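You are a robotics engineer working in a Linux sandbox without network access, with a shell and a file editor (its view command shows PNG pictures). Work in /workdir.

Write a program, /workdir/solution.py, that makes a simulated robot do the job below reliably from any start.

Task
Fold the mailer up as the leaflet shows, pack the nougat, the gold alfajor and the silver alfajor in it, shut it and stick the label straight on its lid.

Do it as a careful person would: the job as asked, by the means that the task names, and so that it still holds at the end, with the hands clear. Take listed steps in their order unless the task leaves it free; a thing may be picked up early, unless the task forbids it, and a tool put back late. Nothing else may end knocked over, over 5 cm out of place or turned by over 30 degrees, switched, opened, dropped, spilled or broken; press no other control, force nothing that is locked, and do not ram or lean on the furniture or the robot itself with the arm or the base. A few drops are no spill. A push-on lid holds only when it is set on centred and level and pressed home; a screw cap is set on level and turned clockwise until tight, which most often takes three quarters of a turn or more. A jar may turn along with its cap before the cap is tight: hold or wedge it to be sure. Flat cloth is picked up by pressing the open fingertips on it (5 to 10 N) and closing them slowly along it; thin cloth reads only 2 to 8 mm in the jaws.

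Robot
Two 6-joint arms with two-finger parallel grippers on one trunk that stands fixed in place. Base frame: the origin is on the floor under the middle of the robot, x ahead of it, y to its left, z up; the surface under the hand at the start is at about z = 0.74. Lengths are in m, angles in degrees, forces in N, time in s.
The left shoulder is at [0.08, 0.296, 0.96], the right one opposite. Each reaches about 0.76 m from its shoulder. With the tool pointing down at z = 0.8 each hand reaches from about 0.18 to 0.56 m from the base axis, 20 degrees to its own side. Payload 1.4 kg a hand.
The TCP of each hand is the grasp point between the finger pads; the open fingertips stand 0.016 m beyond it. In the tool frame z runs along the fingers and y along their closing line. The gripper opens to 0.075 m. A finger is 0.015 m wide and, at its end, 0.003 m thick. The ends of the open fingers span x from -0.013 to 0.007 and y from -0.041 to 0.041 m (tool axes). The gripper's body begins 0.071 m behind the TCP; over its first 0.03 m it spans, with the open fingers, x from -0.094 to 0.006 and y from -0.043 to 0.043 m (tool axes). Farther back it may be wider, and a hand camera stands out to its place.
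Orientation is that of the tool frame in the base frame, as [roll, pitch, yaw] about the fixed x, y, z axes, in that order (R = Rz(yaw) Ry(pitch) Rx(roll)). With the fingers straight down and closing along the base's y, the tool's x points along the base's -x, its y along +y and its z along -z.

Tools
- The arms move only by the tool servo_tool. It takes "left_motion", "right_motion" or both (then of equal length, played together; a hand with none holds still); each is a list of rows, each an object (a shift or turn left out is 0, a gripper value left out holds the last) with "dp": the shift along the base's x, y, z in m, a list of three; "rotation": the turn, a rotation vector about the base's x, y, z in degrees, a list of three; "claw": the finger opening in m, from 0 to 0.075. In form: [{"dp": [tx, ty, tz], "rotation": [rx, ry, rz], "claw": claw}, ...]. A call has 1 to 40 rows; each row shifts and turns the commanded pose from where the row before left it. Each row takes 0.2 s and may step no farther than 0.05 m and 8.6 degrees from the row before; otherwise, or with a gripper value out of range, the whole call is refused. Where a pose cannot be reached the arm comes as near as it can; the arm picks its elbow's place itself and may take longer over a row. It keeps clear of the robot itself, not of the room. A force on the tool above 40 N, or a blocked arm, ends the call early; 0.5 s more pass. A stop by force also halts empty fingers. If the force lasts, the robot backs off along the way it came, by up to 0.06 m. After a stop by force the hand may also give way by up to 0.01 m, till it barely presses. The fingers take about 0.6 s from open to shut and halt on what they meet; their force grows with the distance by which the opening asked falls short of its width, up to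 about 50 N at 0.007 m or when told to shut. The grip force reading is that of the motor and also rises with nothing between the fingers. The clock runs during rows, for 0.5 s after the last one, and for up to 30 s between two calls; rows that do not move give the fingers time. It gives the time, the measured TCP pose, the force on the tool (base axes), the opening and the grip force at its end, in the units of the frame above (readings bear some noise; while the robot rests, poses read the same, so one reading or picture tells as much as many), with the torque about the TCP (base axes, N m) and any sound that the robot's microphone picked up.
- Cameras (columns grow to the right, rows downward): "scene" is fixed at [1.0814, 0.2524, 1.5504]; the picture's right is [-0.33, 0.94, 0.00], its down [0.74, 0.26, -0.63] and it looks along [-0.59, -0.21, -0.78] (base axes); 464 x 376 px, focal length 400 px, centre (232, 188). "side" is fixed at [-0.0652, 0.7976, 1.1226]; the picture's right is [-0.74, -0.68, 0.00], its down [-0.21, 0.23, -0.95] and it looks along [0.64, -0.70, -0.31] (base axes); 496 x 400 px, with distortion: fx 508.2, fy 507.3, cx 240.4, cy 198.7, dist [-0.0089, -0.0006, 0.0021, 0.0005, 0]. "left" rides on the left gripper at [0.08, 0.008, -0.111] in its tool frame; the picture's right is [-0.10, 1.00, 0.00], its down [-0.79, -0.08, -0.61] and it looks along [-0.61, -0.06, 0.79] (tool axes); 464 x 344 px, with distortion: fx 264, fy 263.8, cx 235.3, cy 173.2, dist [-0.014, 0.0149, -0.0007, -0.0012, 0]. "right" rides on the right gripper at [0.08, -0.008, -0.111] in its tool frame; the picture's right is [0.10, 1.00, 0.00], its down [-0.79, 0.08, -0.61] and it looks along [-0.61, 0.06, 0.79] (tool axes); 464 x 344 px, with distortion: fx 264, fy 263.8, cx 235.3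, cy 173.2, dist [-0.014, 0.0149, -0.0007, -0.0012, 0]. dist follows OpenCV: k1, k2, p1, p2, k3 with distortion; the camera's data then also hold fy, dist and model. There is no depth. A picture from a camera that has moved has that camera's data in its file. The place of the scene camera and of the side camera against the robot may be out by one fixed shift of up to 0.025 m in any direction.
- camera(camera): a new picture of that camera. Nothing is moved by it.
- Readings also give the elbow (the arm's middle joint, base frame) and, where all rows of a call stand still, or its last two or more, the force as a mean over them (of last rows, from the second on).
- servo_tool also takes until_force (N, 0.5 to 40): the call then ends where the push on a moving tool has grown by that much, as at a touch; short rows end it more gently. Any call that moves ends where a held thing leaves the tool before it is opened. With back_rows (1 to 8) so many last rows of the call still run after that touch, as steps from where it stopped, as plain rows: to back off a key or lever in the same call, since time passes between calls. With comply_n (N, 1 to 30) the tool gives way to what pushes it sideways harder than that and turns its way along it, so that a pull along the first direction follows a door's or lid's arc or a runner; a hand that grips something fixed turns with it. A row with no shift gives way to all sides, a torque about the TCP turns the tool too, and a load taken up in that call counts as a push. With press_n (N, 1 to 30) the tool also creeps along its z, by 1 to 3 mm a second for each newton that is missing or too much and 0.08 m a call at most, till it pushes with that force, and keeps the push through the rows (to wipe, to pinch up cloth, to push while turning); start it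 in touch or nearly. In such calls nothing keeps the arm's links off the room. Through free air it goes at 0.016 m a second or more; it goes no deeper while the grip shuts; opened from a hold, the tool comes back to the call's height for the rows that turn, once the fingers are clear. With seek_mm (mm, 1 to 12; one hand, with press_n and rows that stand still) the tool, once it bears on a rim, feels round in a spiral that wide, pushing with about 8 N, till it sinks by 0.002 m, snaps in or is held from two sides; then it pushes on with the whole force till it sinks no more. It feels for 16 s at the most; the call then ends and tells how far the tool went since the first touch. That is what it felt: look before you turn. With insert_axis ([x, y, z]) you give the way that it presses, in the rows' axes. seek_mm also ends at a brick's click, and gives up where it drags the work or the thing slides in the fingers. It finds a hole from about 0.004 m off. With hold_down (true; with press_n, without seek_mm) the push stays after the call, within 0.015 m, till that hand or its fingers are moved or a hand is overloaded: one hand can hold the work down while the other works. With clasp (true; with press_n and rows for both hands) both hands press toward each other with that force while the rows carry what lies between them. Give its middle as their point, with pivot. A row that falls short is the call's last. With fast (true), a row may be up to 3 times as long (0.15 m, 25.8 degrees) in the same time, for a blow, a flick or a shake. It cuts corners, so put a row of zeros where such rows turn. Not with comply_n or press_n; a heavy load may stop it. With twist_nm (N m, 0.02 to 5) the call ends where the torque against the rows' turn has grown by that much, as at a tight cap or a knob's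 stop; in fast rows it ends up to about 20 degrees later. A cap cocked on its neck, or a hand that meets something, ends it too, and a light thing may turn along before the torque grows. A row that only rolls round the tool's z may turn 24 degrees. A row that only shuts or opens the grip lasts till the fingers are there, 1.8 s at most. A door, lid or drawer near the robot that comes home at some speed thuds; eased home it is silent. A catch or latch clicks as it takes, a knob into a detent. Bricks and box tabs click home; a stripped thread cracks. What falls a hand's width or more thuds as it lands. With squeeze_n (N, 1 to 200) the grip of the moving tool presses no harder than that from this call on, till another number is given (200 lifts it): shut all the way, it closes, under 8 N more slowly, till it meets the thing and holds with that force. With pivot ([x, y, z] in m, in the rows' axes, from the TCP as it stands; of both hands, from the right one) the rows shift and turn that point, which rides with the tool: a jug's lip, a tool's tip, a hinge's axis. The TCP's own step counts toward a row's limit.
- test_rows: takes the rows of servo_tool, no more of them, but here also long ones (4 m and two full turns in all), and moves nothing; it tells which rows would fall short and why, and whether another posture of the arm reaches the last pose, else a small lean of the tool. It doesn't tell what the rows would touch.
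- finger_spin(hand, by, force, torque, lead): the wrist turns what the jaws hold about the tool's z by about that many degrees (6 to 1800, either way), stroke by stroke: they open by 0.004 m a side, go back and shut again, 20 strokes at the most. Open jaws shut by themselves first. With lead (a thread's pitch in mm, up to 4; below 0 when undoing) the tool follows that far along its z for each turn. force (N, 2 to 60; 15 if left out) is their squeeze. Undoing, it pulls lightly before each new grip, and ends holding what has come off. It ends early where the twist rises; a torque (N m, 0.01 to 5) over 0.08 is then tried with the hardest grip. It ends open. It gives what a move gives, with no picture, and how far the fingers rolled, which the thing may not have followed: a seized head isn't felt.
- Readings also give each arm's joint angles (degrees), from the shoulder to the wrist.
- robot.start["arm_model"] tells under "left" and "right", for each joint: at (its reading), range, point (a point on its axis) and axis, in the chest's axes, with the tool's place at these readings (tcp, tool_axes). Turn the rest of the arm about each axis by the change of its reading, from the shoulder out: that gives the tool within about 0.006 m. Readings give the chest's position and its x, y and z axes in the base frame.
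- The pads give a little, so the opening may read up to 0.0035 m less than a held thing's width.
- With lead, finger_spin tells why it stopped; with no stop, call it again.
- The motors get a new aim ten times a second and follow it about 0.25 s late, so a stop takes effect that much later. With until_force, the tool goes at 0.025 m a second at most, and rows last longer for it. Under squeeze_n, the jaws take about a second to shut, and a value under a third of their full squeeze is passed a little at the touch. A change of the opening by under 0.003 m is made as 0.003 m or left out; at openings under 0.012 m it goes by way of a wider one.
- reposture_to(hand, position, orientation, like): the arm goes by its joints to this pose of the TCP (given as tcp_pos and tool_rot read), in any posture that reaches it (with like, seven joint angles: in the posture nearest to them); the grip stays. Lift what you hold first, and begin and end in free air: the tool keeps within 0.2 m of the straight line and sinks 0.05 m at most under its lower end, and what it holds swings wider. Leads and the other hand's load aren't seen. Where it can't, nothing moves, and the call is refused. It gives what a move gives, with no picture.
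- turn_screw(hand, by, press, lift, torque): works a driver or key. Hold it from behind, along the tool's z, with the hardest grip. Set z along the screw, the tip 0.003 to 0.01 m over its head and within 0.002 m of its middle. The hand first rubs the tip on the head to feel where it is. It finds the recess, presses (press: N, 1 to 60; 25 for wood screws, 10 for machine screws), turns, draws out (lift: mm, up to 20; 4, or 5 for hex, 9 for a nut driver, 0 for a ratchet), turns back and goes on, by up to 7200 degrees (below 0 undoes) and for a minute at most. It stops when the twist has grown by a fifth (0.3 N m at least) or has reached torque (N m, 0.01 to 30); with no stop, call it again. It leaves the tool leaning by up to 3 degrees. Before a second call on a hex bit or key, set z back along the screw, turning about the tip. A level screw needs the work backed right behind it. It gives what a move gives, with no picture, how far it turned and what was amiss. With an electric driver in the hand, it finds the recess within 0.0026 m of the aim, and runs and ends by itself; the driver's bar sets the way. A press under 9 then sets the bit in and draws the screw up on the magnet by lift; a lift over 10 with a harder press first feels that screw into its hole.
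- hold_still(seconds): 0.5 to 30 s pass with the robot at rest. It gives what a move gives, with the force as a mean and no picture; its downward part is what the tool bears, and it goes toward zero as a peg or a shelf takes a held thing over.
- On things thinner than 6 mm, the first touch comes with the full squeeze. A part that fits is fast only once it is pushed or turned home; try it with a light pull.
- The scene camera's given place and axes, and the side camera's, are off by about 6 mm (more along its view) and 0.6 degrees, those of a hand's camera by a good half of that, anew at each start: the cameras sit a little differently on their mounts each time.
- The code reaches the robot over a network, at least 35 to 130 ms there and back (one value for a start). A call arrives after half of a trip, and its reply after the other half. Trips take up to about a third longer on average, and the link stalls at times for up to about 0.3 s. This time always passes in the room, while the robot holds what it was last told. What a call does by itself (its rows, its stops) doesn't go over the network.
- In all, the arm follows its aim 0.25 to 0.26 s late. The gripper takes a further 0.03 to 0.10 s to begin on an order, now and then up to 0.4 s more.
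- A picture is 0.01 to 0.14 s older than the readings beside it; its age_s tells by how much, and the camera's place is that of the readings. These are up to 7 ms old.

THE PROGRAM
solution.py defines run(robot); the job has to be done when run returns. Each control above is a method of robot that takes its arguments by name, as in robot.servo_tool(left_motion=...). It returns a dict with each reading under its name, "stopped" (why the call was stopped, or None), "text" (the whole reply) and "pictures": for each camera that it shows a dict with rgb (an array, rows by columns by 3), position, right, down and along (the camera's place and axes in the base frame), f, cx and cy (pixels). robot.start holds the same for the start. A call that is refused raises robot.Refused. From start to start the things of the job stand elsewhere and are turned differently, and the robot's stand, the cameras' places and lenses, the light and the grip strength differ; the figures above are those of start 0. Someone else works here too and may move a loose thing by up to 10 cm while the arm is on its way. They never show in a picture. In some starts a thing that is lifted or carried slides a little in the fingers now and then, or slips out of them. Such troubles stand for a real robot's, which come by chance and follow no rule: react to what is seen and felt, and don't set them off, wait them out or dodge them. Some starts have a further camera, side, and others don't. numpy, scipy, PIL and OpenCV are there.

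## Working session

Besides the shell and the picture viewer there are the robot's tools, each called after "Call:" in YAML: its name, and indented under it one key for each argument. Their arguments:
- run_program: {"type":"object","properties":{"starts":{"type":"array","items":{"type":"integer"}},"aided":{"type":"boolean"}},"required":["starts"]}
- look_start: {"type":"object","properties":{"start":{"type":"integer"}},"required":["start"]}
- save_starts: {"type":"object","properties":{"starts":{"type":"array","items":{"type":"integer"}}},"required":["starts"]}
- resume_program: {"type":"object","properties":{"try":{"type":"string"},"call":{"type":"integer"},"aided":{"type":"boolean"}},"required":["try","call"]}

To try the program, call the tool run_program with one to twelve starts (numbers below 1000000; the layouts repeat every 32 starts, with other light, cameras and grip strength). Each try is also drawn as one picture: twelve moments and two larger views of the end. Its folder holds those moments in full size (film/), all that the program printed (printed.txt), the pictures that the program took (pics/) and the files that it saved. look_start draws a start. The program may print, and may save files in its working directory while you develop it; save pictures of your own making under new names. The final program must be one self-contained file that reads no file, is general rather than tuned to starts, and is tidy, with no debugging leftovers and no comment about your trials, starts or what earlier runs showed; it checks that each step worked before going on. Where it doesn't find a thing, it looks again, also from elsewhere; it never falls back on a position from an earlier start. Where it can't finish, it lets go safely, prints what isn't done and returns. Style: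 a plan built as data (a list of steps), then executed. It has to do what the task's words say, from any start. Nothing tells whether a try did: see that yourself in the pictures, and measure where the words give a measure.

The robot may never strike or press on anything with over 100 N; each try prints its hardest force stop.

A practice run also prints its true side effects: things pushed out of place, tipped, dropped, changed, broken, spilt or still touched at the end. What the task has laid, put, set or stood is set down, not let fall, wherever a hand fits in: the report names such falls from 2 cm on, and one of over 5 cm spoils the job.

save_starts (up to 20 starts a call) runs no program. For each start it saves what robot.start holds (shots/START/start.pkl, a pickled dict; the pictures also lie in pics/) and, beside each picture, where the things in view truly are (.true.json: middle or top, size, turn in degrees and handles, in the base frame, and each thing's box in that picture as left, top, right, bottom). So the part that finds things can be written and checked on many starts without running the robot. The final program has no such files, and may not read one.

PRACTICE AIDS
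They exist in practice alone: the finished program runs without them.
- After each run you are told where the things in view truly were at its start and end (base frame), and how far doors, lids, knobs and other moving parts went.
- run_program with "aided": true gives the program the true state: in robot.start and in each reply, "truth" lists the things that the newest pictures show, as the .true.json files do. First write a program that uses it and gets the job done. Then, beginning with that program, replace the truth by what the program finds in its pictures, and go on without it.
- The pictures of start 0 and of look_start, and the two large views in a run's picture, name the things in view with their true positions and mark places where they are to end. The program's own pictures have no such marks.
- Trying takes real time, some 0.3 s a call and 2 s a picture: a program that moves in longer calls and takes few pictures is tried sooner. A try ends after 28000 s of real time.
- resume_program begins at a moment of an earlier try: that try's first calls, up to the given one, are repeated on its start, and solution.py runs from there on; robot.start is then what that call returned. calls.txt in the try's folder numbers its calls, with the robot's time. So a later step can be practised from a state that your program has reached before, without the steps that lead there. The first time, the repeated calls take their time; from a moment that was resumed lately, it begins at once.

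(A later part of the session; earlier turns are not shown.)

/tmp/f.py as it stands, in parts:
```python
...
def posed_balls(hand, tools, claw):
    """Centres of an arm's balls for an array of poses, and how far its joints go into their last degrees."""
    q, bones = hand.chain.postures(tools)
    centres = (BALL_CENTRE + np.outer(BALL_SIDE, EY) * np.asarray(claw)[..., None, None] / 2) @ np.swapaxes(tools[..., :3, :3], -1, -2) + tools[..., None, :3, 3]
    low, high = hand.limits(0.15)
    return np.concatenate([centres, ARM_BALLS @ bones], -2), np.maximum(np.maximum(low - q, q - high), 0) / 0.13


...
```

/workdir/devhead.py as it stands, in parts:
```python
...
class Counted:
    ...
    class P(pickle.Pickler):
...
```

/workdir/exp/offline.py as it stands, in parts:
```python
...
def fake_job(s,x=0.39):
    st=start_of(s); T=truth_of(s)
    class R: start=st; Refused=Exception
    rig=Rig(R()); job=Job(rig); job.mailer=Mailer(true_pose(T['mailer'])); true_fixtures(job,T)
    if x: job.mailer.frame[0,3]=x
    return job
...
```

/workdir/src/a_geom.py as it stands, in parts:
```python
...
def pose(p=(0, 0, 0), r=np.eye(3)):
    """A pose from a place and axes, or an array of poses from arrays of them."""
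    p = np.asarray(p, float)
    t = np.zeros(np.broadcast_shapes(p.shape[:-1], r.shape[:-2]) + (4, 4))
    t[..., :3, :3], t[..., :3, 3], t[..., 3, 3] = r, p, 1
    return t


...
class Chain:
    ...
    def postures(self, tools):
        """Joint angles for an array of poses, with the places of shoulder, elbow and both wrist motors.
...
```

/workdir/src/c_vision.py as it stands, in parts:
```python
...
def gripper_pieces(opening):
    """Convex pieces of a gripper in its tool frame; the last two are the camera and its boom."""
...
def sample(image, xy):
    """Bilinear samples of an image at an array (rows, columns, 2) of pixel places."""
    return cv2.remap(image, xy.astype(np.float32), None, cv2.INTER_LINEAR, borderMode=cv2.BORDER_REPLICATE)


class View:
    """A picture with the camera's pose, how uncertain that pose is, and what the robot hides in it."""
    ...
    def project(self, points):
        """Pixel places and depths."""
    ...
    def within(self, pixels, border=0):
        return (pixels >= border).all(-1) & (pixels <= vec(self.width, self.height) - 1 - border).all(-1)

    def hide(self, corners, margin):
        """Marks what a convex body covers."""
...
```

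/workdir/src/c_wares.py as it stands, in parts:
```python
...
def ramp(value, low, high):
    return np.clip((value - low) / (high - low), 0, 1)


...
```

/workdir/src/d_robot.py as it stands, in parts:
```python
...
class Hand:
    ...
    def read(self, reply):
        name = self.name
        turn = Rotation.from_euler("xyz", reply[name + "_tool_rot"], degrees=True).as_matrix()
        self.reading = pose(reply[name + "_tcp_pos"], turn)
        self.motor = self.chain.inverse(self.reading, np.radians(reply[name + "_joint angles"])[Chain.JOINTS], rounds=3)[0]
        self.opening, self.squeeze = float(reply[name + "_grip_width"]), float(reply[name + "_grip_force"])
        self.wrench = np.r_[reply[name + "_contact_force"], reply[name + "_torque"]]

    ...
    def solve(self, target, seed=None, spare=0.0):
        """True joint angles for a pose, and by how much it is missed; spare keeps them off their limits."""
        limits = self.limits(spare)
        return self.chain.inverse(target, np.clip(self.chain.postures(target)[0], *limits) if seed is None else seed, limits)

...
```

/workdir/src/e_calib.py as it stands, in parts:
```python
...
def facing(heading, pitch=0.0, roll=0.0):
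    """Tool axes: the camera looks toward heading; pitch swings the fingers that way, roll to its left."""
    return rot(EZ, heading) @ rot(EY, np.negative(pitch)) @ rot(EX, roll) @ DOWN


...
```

View /tmp/m.png

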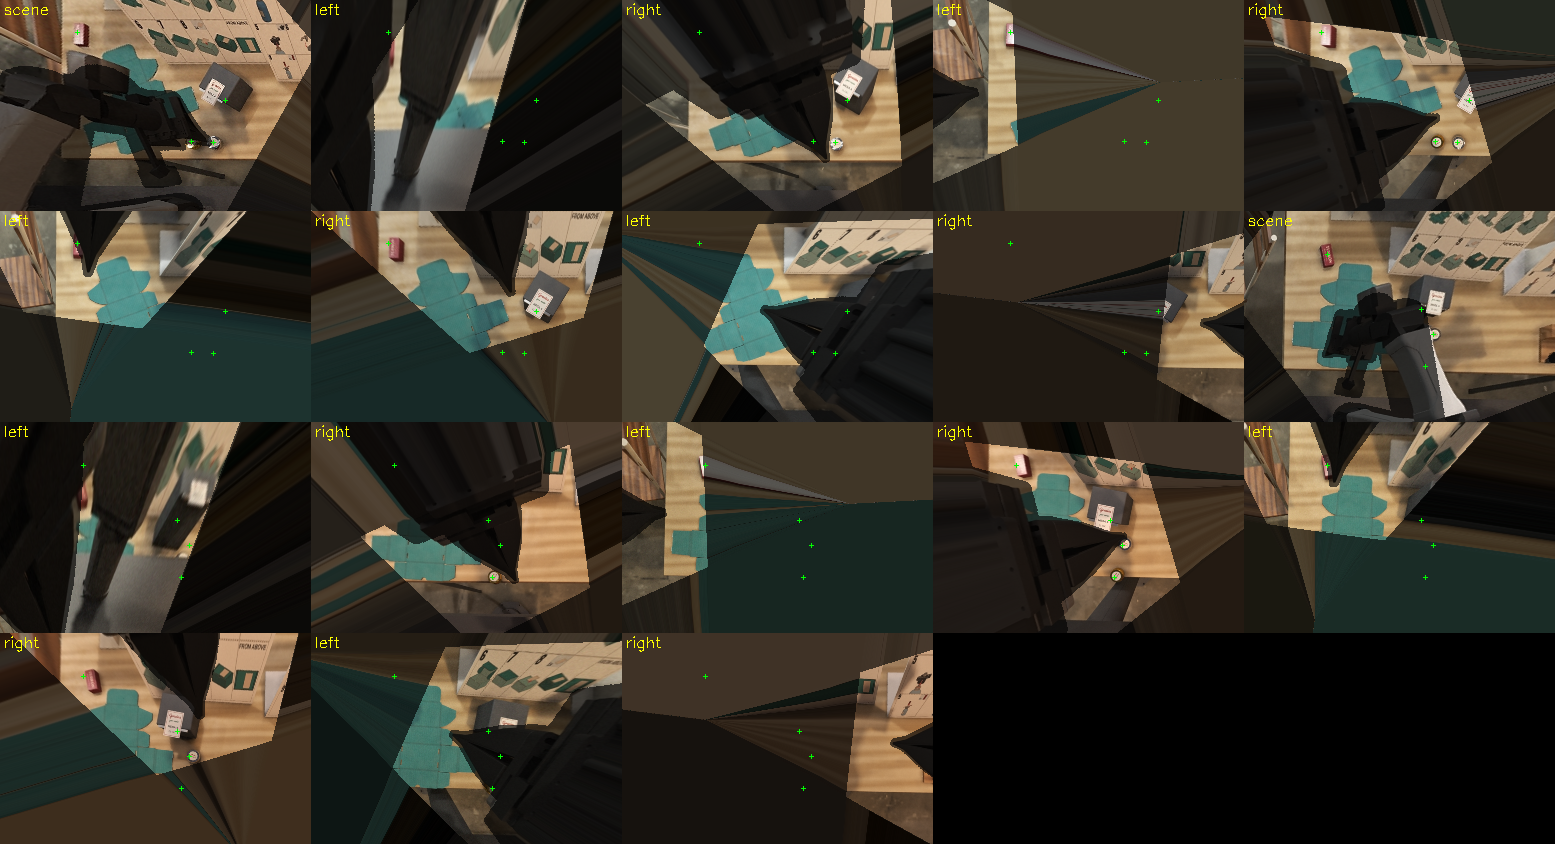

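```bash
cd /workdir; cat src/d_robot.py; cat devhead.py | sed -n 60,124p; cat exp/drive.py exp/steps.py
```

```text
# ---------------------------------------------------------------- the robot

TIP = 0.016
FRICTION = np.radians([0.41, 0.32, 0.48, 1.0, 0.92, 0.93])
FRICTION_PER_LOAD = np.radians([0, 0.14, 0.13, 0.14, 0, 0])
SCATTER = np.radians([0.12, 0.2, 0.3, 0.3, 0.15, 0.15])
BACKLASH = np.radians([0.13, 0.10, 0.06, 0.17, 0.12, 0.14])
STIFFNESS = vec(80, 80, 80, 10, 10, 10)
ROW_TIME = 0.2


class Unfinished(Exception):
    """A step could not be done."""


class Stop:
    """A point of a hand's path: its pose, its jaw opening, the force that it exerts at a spot of the tool,
    and what its fingers may touch. The pose may be an array of candidates."""

    def __init__(self, tool, claw=None, force=(0, 0, 0), touch=(), spot=(0, 0, TIP)):
        self.tool, self.claw, self.force, self.touch, self.spot = tool, claw, np.asarray(force, float), touch, spot

    def load(self):
        return np.r_[self.force, self.spot]

    def but(self, shift=(0, 0, 0), **changes):
        other = copy.copy(self)
        other.__dict__.update(changes)
        other.tool = pose(other.tool[..., :3, 3] + shift, other.tool[..., :3, :3])
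        return other

    def carried(self, motion):
        return self.but(tool=motion @ self.tool)

    def back(self, distance):
        """Drawn back along the fingers, without force."""
        return self.but(self.tool[..., :3, 2] * -np.asarray(distance)[..., None], force=np.zeros(3))


class Hand:
    """One arm: what its motors read, where it was told to be, and where its tool truly is."""

    def __init__(self, name, start):
        self.name, self.side = name, SIDES[name]
        self.chain = Chain(start["arm_model"][name], np.array(start["chest position"]))
        self.offset = np.zeros(6)
        self.lean = np.zeros(6)
        self.habit = np.tile([1.0, 0.0], (6, 1))
        self.habit_doubt = np.tile(np.diag([0.15, math.radians(0.25)]) ** 2, (6, 1, 1))
        self.calibrated, self.carries, self.grip = False, None, None
        self.read(start)
        self.aim = self.reading.copy()
        self.goal = self.tool()
        self.claw, self.load, self.touch = self.opening, np.zeros(6), ()
        self.mount = self.nominal_mount = inv(self.reading) @ View(start["pictures"][name]).given

    def read(self, reply):
        name = self.name
        turn = Rotation.from_euler("xyz", reply[name + "_tool_rot"], degrees=True).as_matrix()
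        self.reading = pose(reply[name + "_tcp_pos"], turn)
        self.motor = self.chain.inverse(self.reading, np.radians(reply[name + "_joint angles"])[Chain.JOINTS], rounds=3)[0]
        self.opening, self.squeeze = float(reply[name + "_grip_width"]), float(reply[name + "_grip_force"])
        self.wrench = np.r_[reply[name + "_contact_force"], reply[name + "_torque"]]

    def joints(self):
        return self.motor + self.offset - BACKLASH * self.lean

    def tool(self):
        return self.chain.forward(self.joints())

    def limits(self, spare=0.0):
        low = self.chain.low + self.offset + 0.035
        low[2] = max(low[2], math.radians(21))
        return low + spare, self.chain.high + self.offset - 0.035 - spare

    def solve(self, target, seed=None, spare=0.0):
        """True joint angles for a pose, and by how much it is missed; spare keeps them off their limits."""
        limits = self.limits(spare)
        return self.chain.inverse(target, np.clip(self.chain.postures(target)[0], *limits) if seed is None else seed, limits)

    def band(self, q):
        return FRICTION + FRICTION_PER_LOAD * np.abs(self.chain.load(q))

    def lead(self, q, lean):
        """How far a command has to be ahead of the motors to keep them going that way."""
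        return self.habit[:, 0] * self.band(q) * lean + self.habit[:, 1]

    def asked(self):
        return self.chain.inverse(self.aim, self.motor)[0]

    def learn(self, moved):
        """Adapts the friction's size and bias to how far the joints trail after a move through free air."""
        miss = self.asked() - self.motor - self.lead(self.motor, self.lean)
        for j, band in enumerate(self.band(self.motor)):
            if moved[j] and abs(miss[j]) < 0.02:
                slope = vec(band * self.lean[j], 1)
                spread = self.habit_doubt[j] @ slope
                gain = spread / (slope @ spread + SCATTER[j] ** 2)
                self.habit[j] += gain * miss[j]
                self.habit_doubt[j] -= 0.9 * np.outer(gain, spread)

    def held(self):
        """The stop at which the hand was last told to stay."""
        return Stop(self.goal, self.claw, self.load[:3], self.touch, self.load[3:])

    def command(self, q, lean, load):
        """The pose to ask for, so that the joints rest at q when they come from the side of lean and exert the load."""
        jac, tool = self.chain.jacobian(q)
        torques = jac.T @ np.r_[load[:3], np.cross(tool[:3, :3] @ load[3:], load[:3])]
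        wanted = q - self.offset + BACKLASH * lean + self.lead(q, lean) + torques / STIFFNESS
        return self.chain.forward(np.clip(wanted, self.chain.low + 0.006, self.chain.high - 0.006))

    def push(self):
        """The force that the tool exerts, as far as the joints' lag shows it while they move."""
        torque = STIFFNESS * (self.asked() - self.motor - self.lead(self.motor, self.lean))
        weight = 1 / (STIFFNESS * SCATTER)
        return np.linalg.lstsq(self.chain.jacobian(self.motor)[0][:3].T * weight[:, None], torque * weight, rcond=None)[0]


def between(a, b, share):
    return nudge(a, gap(a, b) * share)


class Rig:
    """Moves the hands along paths of true tool poses and takes pictures whose poses are corrected."""

    def __init__(self, robot):
        self.robot = robot
        self.hands = {name: Hand(name, robot.start) for name in SIDES}
        self.left, self.right = self.hands["left"], self.hands["right"]
        self.fixed = [name for name in ("scene", "side") if name in robot.start["pictures"]]
        self.fixed_pose = {}
        self.card_green = {}
        self.reply, self.clicks = robot.start, 0

    def take(self, reply):
        self.reply = reply
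        self.clicks += sum(line.count("click") for line in reply["text"].split("\n") if line.startswith("heard"))
        for hand in self.hands.values():
            hand.read(reply)
        return reply

    def play(self, commands, claws=None, **options):
        """Sends commanded poses, one a row, as many for each hand. Tells whether all rows ran."""
        rows = {hand: [] for hand in commands}
        last = {hand: hand.aim for hand in commands}
        for k in range(len(next(iter(commands.values())))):
            steps = {hand: gap(last[hand], poses[k]) for hand, poses in commands.items()}
            parts = int(max(max(np.linalg.norm(d[:3]) / 0.048, np.linalg.norm(d[3:]) / 0.145) for d in steps.values())) + 1
            for hand, d in steps.items():
                for _ in range(parts):
                    row = {"dp": (d[:3] / parts).tolist(), "rotation": np.degrees(d[3:] / parts).tolist()}
                    if claws and hand in claws:
                        hand.claw = row["claw"] = float(np.clip(claws[hand][k], 0, 0.075))
                    rows[hand].append(row)
                last[hand] = commands[hand][k]
        count = len(next(iter(rows.values())))
        for first in range(0, count, 40):
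            motions = {hand.name + "_motion": part[first:first + 40] for hand, part in rows.items()}
            reply = self.take(self.robot.servo_tool(**motions, **options))
            if reply["stopped"] or "out of reach" in reply["text"]:
                trace("cut short", reply["stopped"], [line for line in reply["text"].split("\n") if "reach" in line])  #dev
                self.recover(commands)
                return False
        for hand in commands:
            hand.aim = last[hand]
        return True

    def anchor(self, hand):
        """Commands the pose where the hand is, so that its aim is known again."""
        hand.aim, hand.goal, hand.load = hand.reading.copy(), hand.tool(), np.zeros(6)
        turn = Rotation.from_matrix(hand.aim[:3, :3]).as_euler("xyz", degrees=True)
        try:
            self.take(self.robot.reposture_to(hand=hand.name, position=hand.aim[:3, 3].tolist(), orientation=turn.tolist()))
        except self.robot.Refused:
            trace("anchor refused")  #dev
            pass

    def recover(self, moved):
        """A call that ends early resets the aims of both hands. A hand that was only bearing down takes up its load again."""
        for hand in self.hands.values():
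            held = hand.held()
            self.anchor(hand)
            if hand not in moved and held.force.any():
                self.move({hand: held}, 0.05, jaws=False)

    def follow(self, tracks, rest=1, jaws=True, **options):
        """Runs tracks of rows (true joint angles, opening, load), leading each joint by its friction."""
        commands, claws = {}, {}
        for hand, track in tracks.items():
            track = track + track[-1:] * rest
            lean, before, commands[hand] = hand.lean.copy(), hand.joints(), []
            for q, _, load in track:
                moving = np.abs(q - before) > 0.002
                lean = np.where(moving, np.sign(q - before), lean)
                before = np.where(moving, q, before)
                commands[hand].append(hand.command(q, lean, load))
            claws[hand] = [claw for _, claw, _ in track]
            hand.lean, hand.goal, hand.load = lean, hand.chain.forward(track[-1][0]), track[-1][2]
        return self.play(commands, claws if jaws else None, **options)

    def move(self, paths, speed=0.12, free=False, **options):
        """Takes each hand through its stops: on straight lines, or by its joints where free."""
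        paths = {hand: path if isinstance(path, list) else [path] for hand, path in paths.items()}
        legs = max(len(path) for path in paths.values())
        tracks = {hand: [] for hand in paths}
        at = {}
        for hand in paths:
            begin = hand.held() if hand.load[:3].any() else Stop(hand.tool(), hand.claw)
            at[hand] = (begin, hand.solve(begin.tool, hand.joints())[0])
        for leg in range(legs):
            ends, count = {}, 1
            for hand, path in paths.items():
                (begin, q), end = at[hand], path[min(leg, len(path) - 1)]
                q_end, miss = hand.solve(end.tool, None if free else q)
                if miss > 0.002:  #dev
                    trace("miss", hand.name, round(miss, 4), np.degrees(q_end).round())  #dev
                ends[hand] = (end.but(claw=begin.claw if end.claw is None else end.claw), q_end)
                way = gap(begin.tool, end.tool)
                way = max(np.linalg.norm(way[:3]), 0.2 * np.linalg.norm(way[3:]), 0.2 * np.abs(q_end - q).max())
                count = max(count, math.ceil(way / (speed * ROW_TIME)), math.ceil(np.linalg.norm(end.force - begin.force) / 4))
            shares = np.arange(1, count + 1) / count
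            if leg == legs - 1 and speed > 0.05:
                shares = np.r_[shares[:-1], 1 - 0.45 / count, 1 - 0.12 / count, 1]
            for hand in paths:
                (begin, q), (end, q_end) = at[hand], ends[hand]
                for share in shares:
                    q = at[hand][1] + (q_end - at[hand][1]) * share if free else hand.solve(between(begin.tool, end.tool, share), q)[0]
                    tracks[hand].append((q, begin.claw + (end.claw - begin.claw) * share, begin.load() + (end.load() - begin.load()) * share))
                at[hand] = (end, q)
        for hand, path in paths.items():
            hand.touch = path[-1].touch
        done = self.follow(tracks, **options)
        if done and free:
            for hand, track in tracks.items():
                hand.learn(np.abs(track[-1][0] - track[-6:][0][0]) > 0.03)
        return done

    def insist(self, paths, speed, **options):
        """A move that is taken up again if it was cut short."""
        return self.move(paths, speed, **options) or self.move(paths, speed, **options)

    def grip(self, hand, opening, **options):
        """Moves the jaws alone."""
        self.play({hand: [hand.aim] * 3}, {hand: [opening] * 3}, **options)

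    def wait(self, seconds):
        self.take(self.robot.hold_still(seconds=seconds))

    def settle(self, hands, within=0.001, tries=3):
        """Corrects what friction has left between the hands and their goals."""
        for _ in range(tries):
            off = [h for h in hands if np.linalg.norm(gap(h.tool(), h.goal)[:3]) > within]
            if not off:
                return
            commands = {}
            for hand in off:
                error = hand.solve(hand.goal, hand.joints())[0] - hand.joints()
                wrong = np.abs(error) > 0.0015
                turning = wrong & (error * hand.lean <= 0)
                hand.lean = np.where(turning, np.sign(error), hand.lean)
                lead, needed = hand.asked() - hand.motor, hand.lead(hand.motor, hand.lean)
                lead = np.where(turning, needed + 2 * BACKLASH * hand.lean, np.where(wrong, (lead + needed) / 2, lead))
                wanted = np.clip(hand.motor + lead + error * wrong, hand.chain.low + 0.006, hand.chain.high - 0.006)
                commands[hand] = [hand.chain.forward(wanted)] * 2
            self.play(commands)

    def view(self, name, picture=None):
        """A picture from a camera, with its best known pose and the robot marked as hiding what it covers."""
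        view = View(picture or self.robot.camera(camera=name)["pictures"][name])
        own = self.hands.get(name)
        if own:
            view.motor, view.lean = own.motor.copy(), own.lean.copy()
            points, axes, tool = own.chain.frames(own.joints())
            camera = tool @ own.mount
            jac = np.vstack([np.cross(axes, camera[:3, 3] - points).T, axes.T])
            doubt = np.radians([0.12, 0.12, 0.15, 0.2, 0.2, 0.25] if own.calibrated else [1.5, 1.5, 1.5, 2, 2, 4])
            floor = [0.0005] * 3 + [0.001] * 3 if own.calibrated else [0.004] * 3 + [0.005] * 3
            view.expect(camera, jac @ np.diag(doubt ** 2) @ jac.T + np.diag(floor) ** 2)
        elif name in self.fixed_pose:
            view.expect(*self.fixed_pose[name])
        for hand in self.hands.values():
            points, _, tool = hand.chain.frames(hand.joints())
            exact = hand.calibrated and (own or name in self.fixed_pose)
            margin = 0.003 if exact and hand is own else 0.006 if exact or hand is own else 0.015
            for piece in gripper_pieces(hand.opening)[:-3 if hand is own else None]:
                view.hide(apply(tool, piece), margin)
            if hand is not own:
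                for a, b in ((1, 2), (2, 3), (3, 5), (4, 5)):
                    view.hide(np.array([points[a], points[b], points[b] + 1e-3]), 0.045)
        if name not in self.card_green and card_colour(view) is not None:
            self.card_green[name] = card_colour(view)
        view.card_green = self.card_green.get(name, view.card_green)
        view.name = name
        return view
    if not isinstance(obj,Rig) and not hasattr(obj,'things'):
        obj.things={n:Thing(*obj.fixtures.pop(n)) for n in ('nougat','gold alfajor','silver alfajor')}
    return obj
def short(n):
    return ''.join({'left':'L','right':'R','front':'f','back':'b','outer':'o','inner':'i','top':'t','ear':'e','wall':'','lid':'lid','wing':'w','tuck':'','flap':'flap','mailer':''}.get(w,w) for w in n.split())
WATCH=[]
def angles(rig):
    T=rig.robot.fresh; m=T.get('mailer')
    return ' '.join('%s%.0f'%(short(k),t['now']) for k,t in sorted(T.items()) if 'now' in t and abs(t['now'])>=0.5 and (abs(t['now']-90)>2.5 or 'lid' in k or 'flap' in k))+''.join(' %s%s'%(k[:4],t['centre']) for k,t in T.items() if k in WATCH)+(' M%s %.0f'%(m['centre'],m['yaw']+90) if m else '')
def tip_at(point, axes, at=(0, 0, 0.0146)):
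    return pose(np.asarray(point) - axes @ np.asarray(at, float), axes)
TRUE_NAME={'front':'mailer front wall','back':'mailer back wall','lid':'mailer lid','flap':'mailer tuck flap'}
for _s in SIDES: TRUE_NAME.update({f'{_s} front ear':f'mailer {_s} front ear',f'{_s} back ear':f'mailer {_s} back ear',f'{_s} outer':f'mailer {_s} outer wall',f'{_s} top':f'mailer {_s} wall top',f'{_s} inner':f'mailer {_s} inner wall',f'{_s} wing':f'mailer {_s} lid wing'})
def true_pose(m): return pose([*m['centre'][:2],0.7415],rot(EZ,m['yaw']+90))
def report(job,fit):
    T=job.rig.robot.fresh; M=job.mailer; out=''
    if 'mailer' in T and hasattr(job,'to_mine'):
        g=gap(job.to_mine@true_pose(T['mailer']),M.frame); out='err %.1f %.1f %.1f'%(g[0]*1e3,g[1]*1e3,math.degrees(g[5]))
    for n in NAMES[1:]:
        t=T.get(TRUE_NAME[n],{}).get('now')
        if (abs(M[n])>1 or (t and abs(t)>1.5)) and not (abs(M[n]-90)<3.5 and (t is None or abs(t-90)<2.5) and 'lid' not in TRUE_NAME[n]): out+=' %s %.0f/%s'%(short(TRUE_NAME[n]),M[n],'?' if t is None else '%.0f'%t)
    trace('  look',fit.agreement,out)
def show_plan(job,action,plans,cost,worst,p,way):
    if QUIET: return
    trace('PLAN',type(action).__name__,getattr(action,'panel',getattr(action,'name','')),[getattr(w,'name',w) for w in way],'cost %.2f worst %.2f'%(cost,worst),len(plans),' '.join('%s=%.3g'%kv for kv in p.items()),'call',getattr(job.rig.robot,'n',0))
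    if worst>0.97:
        judge.verbose=max(0.7,worst-0.05); judge(action.script(job,p,*way),job.solids(getattr(action,'ignores',())),job.kept); judge.verbose=False
def true_fixtures(job,T):
    job.to_mine=X=job.mailer.frame@inv(true_pose(T['mailer']))
    for n in ('label feeder','label','nougat','gold alfajor','silver alfajor'):
        if n in T:
            b=(X@pose(T[n]['centre'],rot(EZ,T[n]['yaw'])),np.array(T[n]['size'])/2)
            if n.startswith('label'): job.fixtures[n]=b
            else: job.things[n]=Thing(*b)
def true_find(job,name):
    for c in ['scene']+list(SIDES): job.rig.view(c)
    t=job.rig.robot.truth[name]; job.things[name].frame=job.to_mine@pose(t['centre'],rot(EZ,t['yaw'])); trace('  found',name,t['centre'],t['yaw'],name in job.rig.robot.fresh)
if not hasattr(Job,'find'): Job.find=true_find
def upgrade(rig):
    for h in rig.hands.values():
        c=Chain(rig.robot.start['arm_model'][h.name],np.array(rig.robot.start['chest position'])) if 'arm_model' in rig.robot.start else None
        if not hasattr(h,'force'): h.force=np.zeros(3)

def culprits(placed,around):
    out=[]
    for h,(c,touch) in placed.items():
        v={n:float(crowding(c,{n:b},touch+('table',)).max()) for n,b in around.items()}; v['table']=float(crowding(c,{},touch).max())
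        n=max(v,key=v.get)
        if v[n]>0.6: out.append(h.name[0]+':'+n)
    return out
def show_move(job,phases,paths):
    trace('  %-7s'%phases,' '.join('%s off%s F%s'%(h.name[0],(gap(h.goal,h.tool())[:3]@job.mailer.frame[:3,:3]*1e3).round().astype(int),(h.push()@job.mailer.frame[:3,:3]).round(1)) for h in paths).replace('  ',' '),angles(job.rig))
def start_number():
    return int(os.getcwd().split('start')[-1])
def all_truth(robot):
    T={}
    import glob
    for f in glob.glob('/workdir/shots/%d/pics/*.true.json'%(start_number()%32)):
        for t in json.load(open(f))['things']: T.setdefault(t['name'],t)
    T.update(robot.truth); return T
STEPWISE=(); QUIET=False

def shots(job):
    for c in job.rig.fixed+list(SIDES): job.rig.view(c)
    trace('   label',{k:v for k,v in job.rig.robot.fresh.get('label',{}).items() if k not in('box','name')},[h.opening for h in job.rig.hands.values()])
TRIES=1

FORCE=globals().get('FORCE',())
def run(robot):
    if FROM is None:
        rig=Rig(Counted(robot)); job=Job(rig); T=all_truth(rig.robot)
        job.mailer=calibrate(rig); true_fixtures(job,T); save(job,'0'); first=0
    else:
        job=load(robot,'/workdir/runs/%s_start%d/state_%s.pkl'%(FROM[0],start_number(),FROM[1])); first=globals().get('FIRST') or int(FROM[1])
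    job.edge=job.mailer.frame[0,3]-EDGES[start_number()%32] if not hasattr(job,'edge') else job.edge
    if not hasattr(job,'sides'): job.sides=('left','right') if job.mailer.frame[1,3]>0 else ('right','left')
    if globals().get('ANCHOR'): job.rig.anchor(job.rig.right)
    if not hasattr(job,'label'): job.label=job.fixtures.pop('label')[0]@pose(r=rot(EZ,90))
    if globals().get('PARK'): job.travel({h:parked(h) for h in job.rig.hands.values()}); save(job,'parked')
    STEPS=steps(*job.sides)
    for k in range(first,min(UNTIL,len(STEPS))):
        WATCH[:]=[getattr(STEPS[k],'name','')]
        try:
            for attempt in range(1 if isinstance(STEPS[k],Roll) else getattr(STEPS[k],'tries',TRIES)):
                if not (k in FORCE and attempt==0) and STEPS[k].done(job): break
                STEPS[k].perform(job) if hasattr(STEPS[k],'perform') else job.perform(STEPS[k])
            if not STEPS[k].done(job): raise Unfinished('not done')
        except Unfinished as e: print('UNFINISHED',k,e); break
        save(job,str(k+1))

EDGES=[.112,.112,.104,.1,.11,.132,.126,.18,.166,.166,.202,.146,.206,.118,.162,.116,.13,.148,.13,.1,.106,.148,.132,.134,.178,.152,.136,.138,.19,.13,.124,.142]
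def span(side,*values): return sorted(SIDES[side]*v for v in values)
ON_BASE=Press("base",(-0.03,0.04),(-0.2,0.2))
def front_ear(side): return Carry(side+" front ear",None,((-0.108,-0.102,-0.095),span(side,0.1,0.108,0.118)),span(side,-50,0,20),(0,25),{side+" front ear":FULL_FOLD},72,ON_BASE)
def back_ear(side): return [Pry(side+" back ear",None,(0.075,0.085,0.098),(56,46,38),40),
   Carry(side+" back ear",None,((0.075,0.088,0.105),span(side,0.095,0.1,0.105)),span(side,-135,-90,-45),(22,32),{side+" back ear":FULL_FOLD},72)]
def by_ear(side,peak,enough,keep): return Carry(side+" back ear",side,((0.085,0.095,0.105),span(side,0.098,0.103,0.11)),span(side,-150,-45),(0,),{"back":peak,side+" back ear":88},enough,keep=keep)
def pack(name,side,place): return [Drag(name,side),Pick(name,side),Put(name,side,place)]
def steps(near,far): return [Slide(),
       Pry("front",None,(0.025,0.04,0.06),(48,40,32),33),
       Carry("front",None,((-0.1,-0.09,-0.08),(-0.06,0.06)),(-50,0,50),(22,32),{"front":FULL_FOLD},72),
       front_ear("left"),front_ear("right"),*back_ear(far),*back_ear(near),
       Hold(far,Press("base",(-0.04,0.03),span(far,0.14,0.22))),by_ear(near,62,22,False),by_ear(near,91,80,True),Release(far),Roll(far),Release(near),Keep(far),Roll(near),Shift(far),Release(far),
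       *pack('nougat','left',(0.004,-0.036,0)),*pack('gold alfajor','right',(0.004,0.022,0)),*pack('silver alfajor','right',(0.004,0.022,0.018)),Keep('right',(-0.025,-0.015,0),(30,45,55),[Flap.PEAK]),Shift('right'),Flap(),Release('right'),Wings(),Enter(),Tuck(),Peel(),Stick()
       ]
def steps_of(job): return steps(*(("left","right") if job.mailer.frame[1,3]>0.0 else ("right","left")))
TRIES=1
```

```bash
cd /workdir; cat > /tmp/sv_opt.py <<'E'
exec(open('/workdir/exp/offline.py').read().split("if __name__")[0])
job=fake_job(14); rig=job.rig; h=rig.left; pic=rig.robot.start['pictures']['left']
v=View(pic); v.pose=h.mount.copy()
for piece in gripper_pieces(0.0)[:-3]: v.hide(piece,0.004)
xs,ys=np.meshgrid(np.arange(0.15,0.86,0.02),np.arange(-0.56,0.57,0.02),indexing='ij'); P=np.c_[xs.ravel(),ys.ravel(),np.full(xs.size,0.757)]
rng=np.random.default_rng(0); C=[];Q=[]
for k in range(6000):
    c=(round(rng.uniform(0.2,0.5),2),round(rng.uniform(0.16,0.5),2),round(rng.uniform(1.02,1.12),2),int(rng.integers(-10,11))*10,int(rng.integers(-2,9))*5,int(rng.integers(-4,5))*5)
    tool=pose(c[:3],facing(*c[3:])); centres,strain=posed_balls(h,tool,0.075); q=h.chain.postures(tool)[0]
    if strain.max()>0.0 or np.degrees(q[2])<40 or centres[:,1].min()<0.09 or h.solve(tool)[1]>0.001: continue
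    v.pose=tool@h.mount; px,d=v.project(P); px=px[None]
    seen=v.within(px,8)[0]&(d>0.05)&(sample(v.hidden,px)[0]==0)
    seen=cv2.erode(seen.reshape(xs.shape).astype('u1'),np.ones((3,3),'u1')).ravel()
    s=P-v.pose[:3,3]; dist=np.linalg.norm(s,axis=1); q=seen*ramp(-s[:,2]/dist,0.55,0.8)
    q=q.reshape(xs.shape); C.append(c); Q.append((q+q[:,::-1]).ravel())
Q=np.array(Q); print(len(C))
W=((P[:,0]<0.7)|(P[:,1]>0.1))*1.0*(P[:,1]>=0)+0.0
def val(t): return ((1-np.exp(-t))*W).sum(-1)/W.sum()
for n in (5,):
    ch=[]
    for k in range(n): ch.append(val(Q[ch].sum(0)+Q).argmax())
    for r in range(4):
        for k in range(n):
            rest=ch[:k]+ch[k+1:]; ch[k]=val(Q[rest].sum(0)+Q).argmax()
    t=Q[ch].sum(0); print(n,val(t),[C[i] for i in ch],(t[W>0]<0.9).mean(),(t[W>0]<1.8).mean())
    for i in ch: print(C[i],np.degrees(h.chain.postures(pose(C[i][:3],facing(*C[i][3:])))[0]).round())
    for row in t.reshape(xs.shape)[::-1,::-1][:,:29]: print(''.join('%d'%min(9,round(a)) for a in row))
E
timeout 500 python3 /tmp/sv_opt.py
```

```text
1202
5 0.8059216096518307 [(0.36, 0.37, 1.06, -70, -10, 20), (0.31, 0.19, 1.05, 80, -10, -15), (0.37, 0.47, 1.08, -60, 0, 20), (0.45, 0.22, 1.08, -50, 15, 20), (0.31, 0.49, 1.05, -60, 0, 15)] 0.10756972111553785 0.4073705179282869
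(0.36, 0.37, 1.06, -70, -10, 20) [  3.  -3.  95.  74. 107. -71.]
(0.31, 0.19, 1.05, 80, -10, -15) [  8. -14. 105.  74.  80.  91.]
(0.37, 0.47, 1.08, -60, 0, 20) [-20.   4.  81.  76.  93. -81.]
(0.45, 0.22, 1.08, -50, 15, 20) [ 19.  19.  61.  77. 100. -31.]
(0.31, 0.49, 1.05, -60, 0, 15) [-29.  -3.  94.  75.  90. -89.]
01111110111111111111000000000
11111111111111111111111000000
11111111111111111111111100000
11111111112211111111111100000
11111111111222221111111100000
11111111111122222111111110000
11222222222222222222222210000
11222222222223222222222111100
11222222222222222222222222211
11222222222222322222222222211
22222333333322122232222222111
22233333333222233322222222111
22233333332222223322222222111
22233333322222222222222222222
22233333322222221222222332222
22223333322222211122222332222
22223333321221111112223332222
22223333311111111112223332222
22223333222212221111223322222
11222333222211122222233322222
11222333222211112222233322223
11222333222221112222223322233
11122333222222222222223222333
11122333333333323322222222333
11112233333333344444222121111
00112233333344444444333111111
00112233334444444444332222111
00011233444444444444332222222
00011334444444444444432222221
00112234444444444444432222221
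11112234444444444444322222221
11112224444444444444322222221
11111222333333333333322111112
11111222333333333333321111111
11111122222222223333221121111
11111122222222223333221111111
```

```bash
cd /workdir; sed -n 1,260p src/h_fold.py
```

```text
# ---------------------------------------------------------------- holding the mailer

NO_FORCE = np.zeros(3)
TILT = 10.0


def tool_at(point, axes, spot):
    """The pose that puts a spot of the tool at a point."""
    return pose(point - turned(axes, spot), axes)


def section(height):
    """The corners of the shut fingers' cross section at that height over their tips."""
    heights, *sizes = np.array(FINGER_SECTIONS)[::-1].T
    back, front, thick = (np.interp(TIP - height, heights, size) for size in sizes)
    return np.array(box_corners((back, front), (-thick, thick), (TIP - height,)))


def foremost(axes, direction, corners=section(0)):
    """The spot of the shut fingertips that stands out most in a direction."""
    reach = turned(np.swapaxes(axes, -1, -2), direction) @ corners.T
    weight = np.exp((reach - reach.max(-1, keepdims=True)) / 0.0005)
    return weight @ corners / weight.sum(-1, keepdims=True)


def on_panel(mailer, panel, u, v, w=0.0):
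    return apply(mailer.poses()[INDEX[panel]], np.stack(np.broadcast_arrays(u, v, w), -1))


def scaled(amount, direction):
    return np.asarray(amount)[..., None] * direction


def stop_of(script, phase, hand):
    return next(moment.stops[hand] for moment in reversed(script) if moment.phase == phase and hand in moment.stops)


class Press:
    """Holds a flat panel down with the shut fingertips."""

    def __init__(self, panel, us, vs):
        self.panel, self.us, self.vs = panel, us, vs

    def ranges(self, hand):
        return {"hold u": self.us, "hold v": self.vs, "hold heading": (-140, 140), "hold pitch": (-10, 10, 50), "hold roll": (-35, 0, 35)}

    def script(self, job, p, hand):
        """Where the hand starts, and the moments up to the hold."""
        mailer = job.mailer
        axes = facing(yaw_of(mailer.frame) + p["hold heading"], p["hold pitch"], p["hold roll"])
        point = on_panel(mailer, self.panel, p["hold u"], p["hold v"], CARD / 2)
        down = Stop(tool_at(point, axes, foremost(axes, -EZ)), 0.0, -10 * EZ)
        return down.but(EZ * 0.04, force=NO_FORCE), [Moment("hold", mailer, {hand: down})]

    def take(self, job, script, hand):
        down = stop_of(script, "hold", hand)
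        job.rig.move({hand: down.but(EZ * 0.006, force=NO_FORCE)}, 0.08)
        job.rig.move({hand: [down.but(force=NO_FORCE), down]}, 0.03)

    def leave(self, job, script, hand):
        down = stop_of(script, "hold", hand).but(force=NO_FORCE)
        job.rig.move({hand: [down, down.but(EZ * 0.01), down.but(EZ * 0.04)]}, 0.08)


class Slide:
    """Drags the flat blank under the open fingertips until its front wall juts out over the table's edge."""

    tries = 4

    def done(self, job):
        return job.overhang() > 0.018

    def ways(self, job):
        return [(hand,) for hand in sorted(job.rig.hands.values(), key=lambda hand: -hand.side * job.mailer.frame[1, 3])]

    def ranges(self, job, hand):
        return {"heading": (-130, 130), "pitch": (0, 10, 45), "u": (-0.01, 0.02, 0.02)}

    def script(self, job, p, hand):
        mailer, goal = job.mailer, job.place_for_blank()
        axes = facing(yaw_of(mailer.frame) + p["heading"], p["pitch"])
        down = Stop(tool_at(on_panel(mailer, "base", p["u"], 0, CARD / 2), axes, vec(0.007, 0, TIP)), 0.05, -5 * EZ)
        there = down.carried(goal @ inv(mailer.frame)).but(-EX * 0.012, force=-5 * EZ - 3 * EX)
        return [Moment("start", mailer, {hand: down.but(EZ * 0.04, force=NO_FORCE)}), Moment("down", mailer, {hand: down.but(EZ * 0.005, force=NO_FORCE)}),
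                Moment("press", mailer, {hand: down.but(force=NO_FORCE)}), Moment("press", mailer, {hand: down}),
                Moment("drag", mailer, {hand: down.but(-EX * 0.005, force=there.force)}),
                Moment("drag", Mailer(goal), {hand: there}), Moment("up", Mailer(goal), {hand: there.but(force=NO_FORCE)}),
                Moment("up", Mailer(goal), {hand: there.but(EZ * 0.06, force=NO_FORCE)})]

    def run(self, job, script, hand):
        script = script()
        job.play(script, "down", 0.08)
        job.play(script, "press", 0.03)
        job.play(script, "drag", 0.03)
        job.mailer = job.mailer.moved(hand.tool() @ inv(stop_of(script, "press", hand).tool))
        job.mailer.frame = pose((*job.mailer.frame[:2, 3], TABLE + CARD / 2), rot(EZ, yaw_of(job.mailer.frame)))
        job.play(script, "up", 0.08)
        job.look(shift=0.02, turn=5, reach=40)


# ---------------------------------------------------------------- folding

FULL_FOLD = 141.0
DWELL = 7.0


def set_after(peak):
    """The angle that a crease keeps after it was held at the peak."""
    return 0.63 * (peak - 10)


def outward(panel):
    return np.array(PANELS[panel][2] + (0,), float)


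def hands_for(job, name):
    """The named hand, or both with the nearer one first."""
    hands = job.rig.hands
    return [hands[name]] if name else sorted(hands.values(), key=lambda hand: -hand.side * job.mailer.frame[1, 3])


def crease_heading(panel, flip):
    """The heading along a crease of the flat blank, with the panel on the hand's left (flip 1) or right."""
    out = outward(panel)
    return wrap(math.degrees(math.atan2(out[1], out[0])) - 90 * flip)


def flips(job, hand, panel):
    """The flips that the hand's wrist can turn to, the easier one first."""
    turn = {flip: abs(wrap(yaw_of(job.mailer.frame) + crease_heading(panel, flip) - bearing(hand, job.mailer.frame[:3, 3]))) for flip in (1, -1)}
    return sorted((flip for flip in turn if turn[flip] < 130), key=turn.get)


def length_of(panel):
    """How far a panel reaches from its crease, without its tabs."""
    return (OUTLINES[INDEX[panel]] - CREASE_POINT[INDEX[panel]]).dot(outward(panel)).max() - 0.004 * panel.endswith("inner")


class Pry:
    """Raises a panel off the table with one hand: a fingertip presses at the crease,
    the other finger's pad grips the panel's edge, and the hand rolls over. Part of the bend stays."""

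    SQUEEZE, PRESS, tries = 7.0, 12.0, 8

    def __init__(self, panel, hand, along, rolls, enough):
        self.panel, self.hand, self.along, self.rolls, self.enough = panel, hand, along, rolls, enough
        self.slips = 0

    def done(self, job):
        return job.mailer[self.panel] > self.enough

    def ways(self, job):
        return [(hand, flip, roll) for roll in self.rolls for hand in hands_for(job, self.hand) for flip in flips(job, hand, self.panel)]

    def ranges(self, job, *way):
        return {"side": (-1, 1), "along": self.along, "pitch": (-12, 2, 14), "end pitch": (-25, 2, 40)}

    def script(self, job, p, hand, flip, roll):
        mailer, out, i = job.mailer, outward(self.panel), INDEX[self.panel]
        frame, begin = mailer.frame[:3, :3], max(mailer[self.panel], 0)
        reach = length_of(self.panel) * math.cos(math.radians(begin))
        opening = min(0.075, reach + 0.009)
        spare = float(np.clip(opening - reach, 0.0045, 0.007))
        tilt = math.degrees(CARD / opening) + (1.2, 2.0, 0.6)[self.slips % 3] if begin < 5 else 0.0
        along = p["along"] * (np.sign(p["side"]) if self.panel == "front" else 1)
        pivot = apply(mailer.frame, CREASE_POINT[i] + scaled(along, np.abs(np.cross(out, EZ))) + out * (reach + spare - opening) + EZ * CARD / 2)

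        def stop(angle, claw):
            pitch = p["pitch"] + (p["end pitch"] - p["pitch"]) * max(0.0, angle - 12) / (roll - 12)
            axes = frame @ rot(CREASE_AXIS[i], angle - tilt) @ facing(crease_heading(self.panel, flip), pitch)
            tip = np.stack(np.broadcast_arrays(np.clip(pitch * 0.002, -0.007, 0.007), -flip * claw / 2, TIP), -1)
            return Stop(tool_at(pivot, axes, tip), claw, -self.PRESS * EZ, ("all", "table"), tip)

        down, left = stop(0, opening), mailer.folded({self.panel: set_after(begin + roll)})
        off = stop(roll, opening).but(force=NO_FORCE)
        wide = stop(0, min(0.075, opening + 0.014 * (begin > 12))).but(force=NO_FORCE)
        return [Moment("start", mailer, {hand: wide.but(EZ * 0.045, touch=(self.panel,))}), Moment("near", mailer, {hand: wide.but(EZ * 0.007)}),
                Moment("press", mailer, {hand: down.but(force=NO_FORCE)}), Moment("press", mailer, {hand: down}),
                *(Moment("roll", mailer.folded({self.panel: begin + angle}), {hand: stop(angle, opening - spare - 0.002)}) for angle in np.linspace(0, roll, 6)[1:]),
                Moment("leave", left, {hand: off}), Moment("leave", left, {hand: off.but(EZ * 0.012)}),
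                Moment("leave", left, {hand: stop(roll / 2, opening).but(EZ * 0.05, force=NO_FORCE)})]

    def run(self, job, script, hand, flip, roll):
        script, rig = script(), job.rig
        opening = stop_of(script, "press", hand).claw
        empty = opening - 0.021
        job.play(script, "near", 0.08)
        rig.settle([hand], 0.001, 2)
        job.play(script, "press", 0.03)
        rig.grip(hand, empty, squeeze_n=self.SQUEEZE)
        trace("  opening", hand.opening, opening)  #dev
        self.slips += 1
        if hand.opening > empty + 0.003:
            job.play(script, "roll", 0.08, jaws=False)
            if hand.opening > empty + 0.003:
                rig.wait(4.0)
                job.mailer, self.slips = script[-1].mailer, self.slips - 1
            trace("  opening", hand.opening)  #dev
            rig.grip(hand, opening, squeeze_n=200)
            job.play(script, "leave", 0.1)
        else:
            rig.move({hand: [hand.held().but(force=NO_FORCE), script[0].stops[hand]]}, 0.08, squeeze_n=200)
        job.look({self.panel: range(0, 50, 8)}, shift=0.01)


def pinching(shape, panel, u, v, aim, flip):
    """The tool's pose with the fingers on either face of a panel. Their tips are at (u, v) of the blank, and they point along aim in it."""
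    axes = rot(EZ, aim) @ np.array([flip * EY, flip * EZ, EX]).T
    return shape.poses()[INDEX[panel]] @ tool_at(np.stack(np.broadcast_arrays(u, v, 0.0), -1), axes, EZ * TIP)


def shapes_between(one, other, step=22.0):
    count = max(1, math.ceil(np.abs(other.angles - one.angles).sum() / step))
    return [Mailer(one.frame, one.angles + (other.angles - one.angles) * k / count) for k in range(1, count + 1)]


class Carry:
    """Pinches a raised panel and carries it round until the creases have the angles of the peak, then eases it back.
    The other hand holds the mailer, or else this one presses it down."""

    MARGIN, tries = 0.009, 3

    def __init__(self, panel, hand, spot, aims, lags, peak, enough, holds=None, keep=False):
        self.panel, self.hand, self.spot, self.aims, self.lags, self.keep = panel, hand, spot, aims, lags, keep
        self.peak, self.holds, self.enough, self.crease = peak, holds, enough, next(iter(peak))

    def done(self, job):
        return job.mailer[self.crease] > self.enough

    def ways(self, job):
        return [(hand, flip, lag) for lag in self.lags for hand in hands_for(job, self.hand) for flip in (1, -1)]

    def ranges(self, job, hand, flip, lag):
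        return {"u": self.spot[0], "v": self.spot[1], "aim": self.aims, **(self.holds.ranges(job.other(hand)) if self.holds else {})}

    def rest(self, mailer):
        return mailer.folded({name: max(set_after(angle), mailer[name]) for name, angle in self.peak.items()})

    def script(self, job, p, hand, flip, lag):
        mailer, rest, i = job.mailer, self.rest(job.mailer), INDEX[self.panel]
        taken, peak = mailer.folded({self.panel: mailer[self.panel] + lag}), mailer.folded(self.peak)
        radius = (np.stack(np.broadcast_arrays(p["u"], p["v"], 0.0), -1) - CREASE_POINT[i]) @ outward(self.panel)
        force = NO_FORCE if self.holds else -6 * EZ
        hinge = INDEX[self.crease]
        anchor, axis = apply(mailer.poses()[hinge], CREASE_POINT[hinge]), mailer.poses()[hinge, :3, :3] @ CREASE_AXIS[hinge]

        def grip(shape):
            tool = pinching(shape, self.panel, p["u"], p["v"], p["aim"], flip)
            foot = anchor + scaled((tool[..., :3, 3] - anchor) @ axis, axis)
            return Stop(tool, 0.0, force, (self.panel,), turned(np.swapaxes(tool[..., :3, :3], -1, -2), foot - tool[..., :3, 3]))

        near, far = radius * math.sin(math.radians(lag)), length_of(self.panel) * math.sin(math.radians(lag))
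        around = grip(taken).but(scaled((near + far) / -2, taken.poses()[i, :3, 2]), claw=far - near + 2 * self.MARGIN + CARD, force=NO_FORCE)
        loose = grip(rest).but(claw=2 * self.MARGIN, force=NO_FORCE)
        clear = length_of(self.panel) - radius + 0.012 if self.lags[0] else 0.045
        start, hold = {hand: around.back(clear)}, []
        if self.holds:
            start[job.other(hand)], hold = self.holds.script(job, p, job.other(hand))
```

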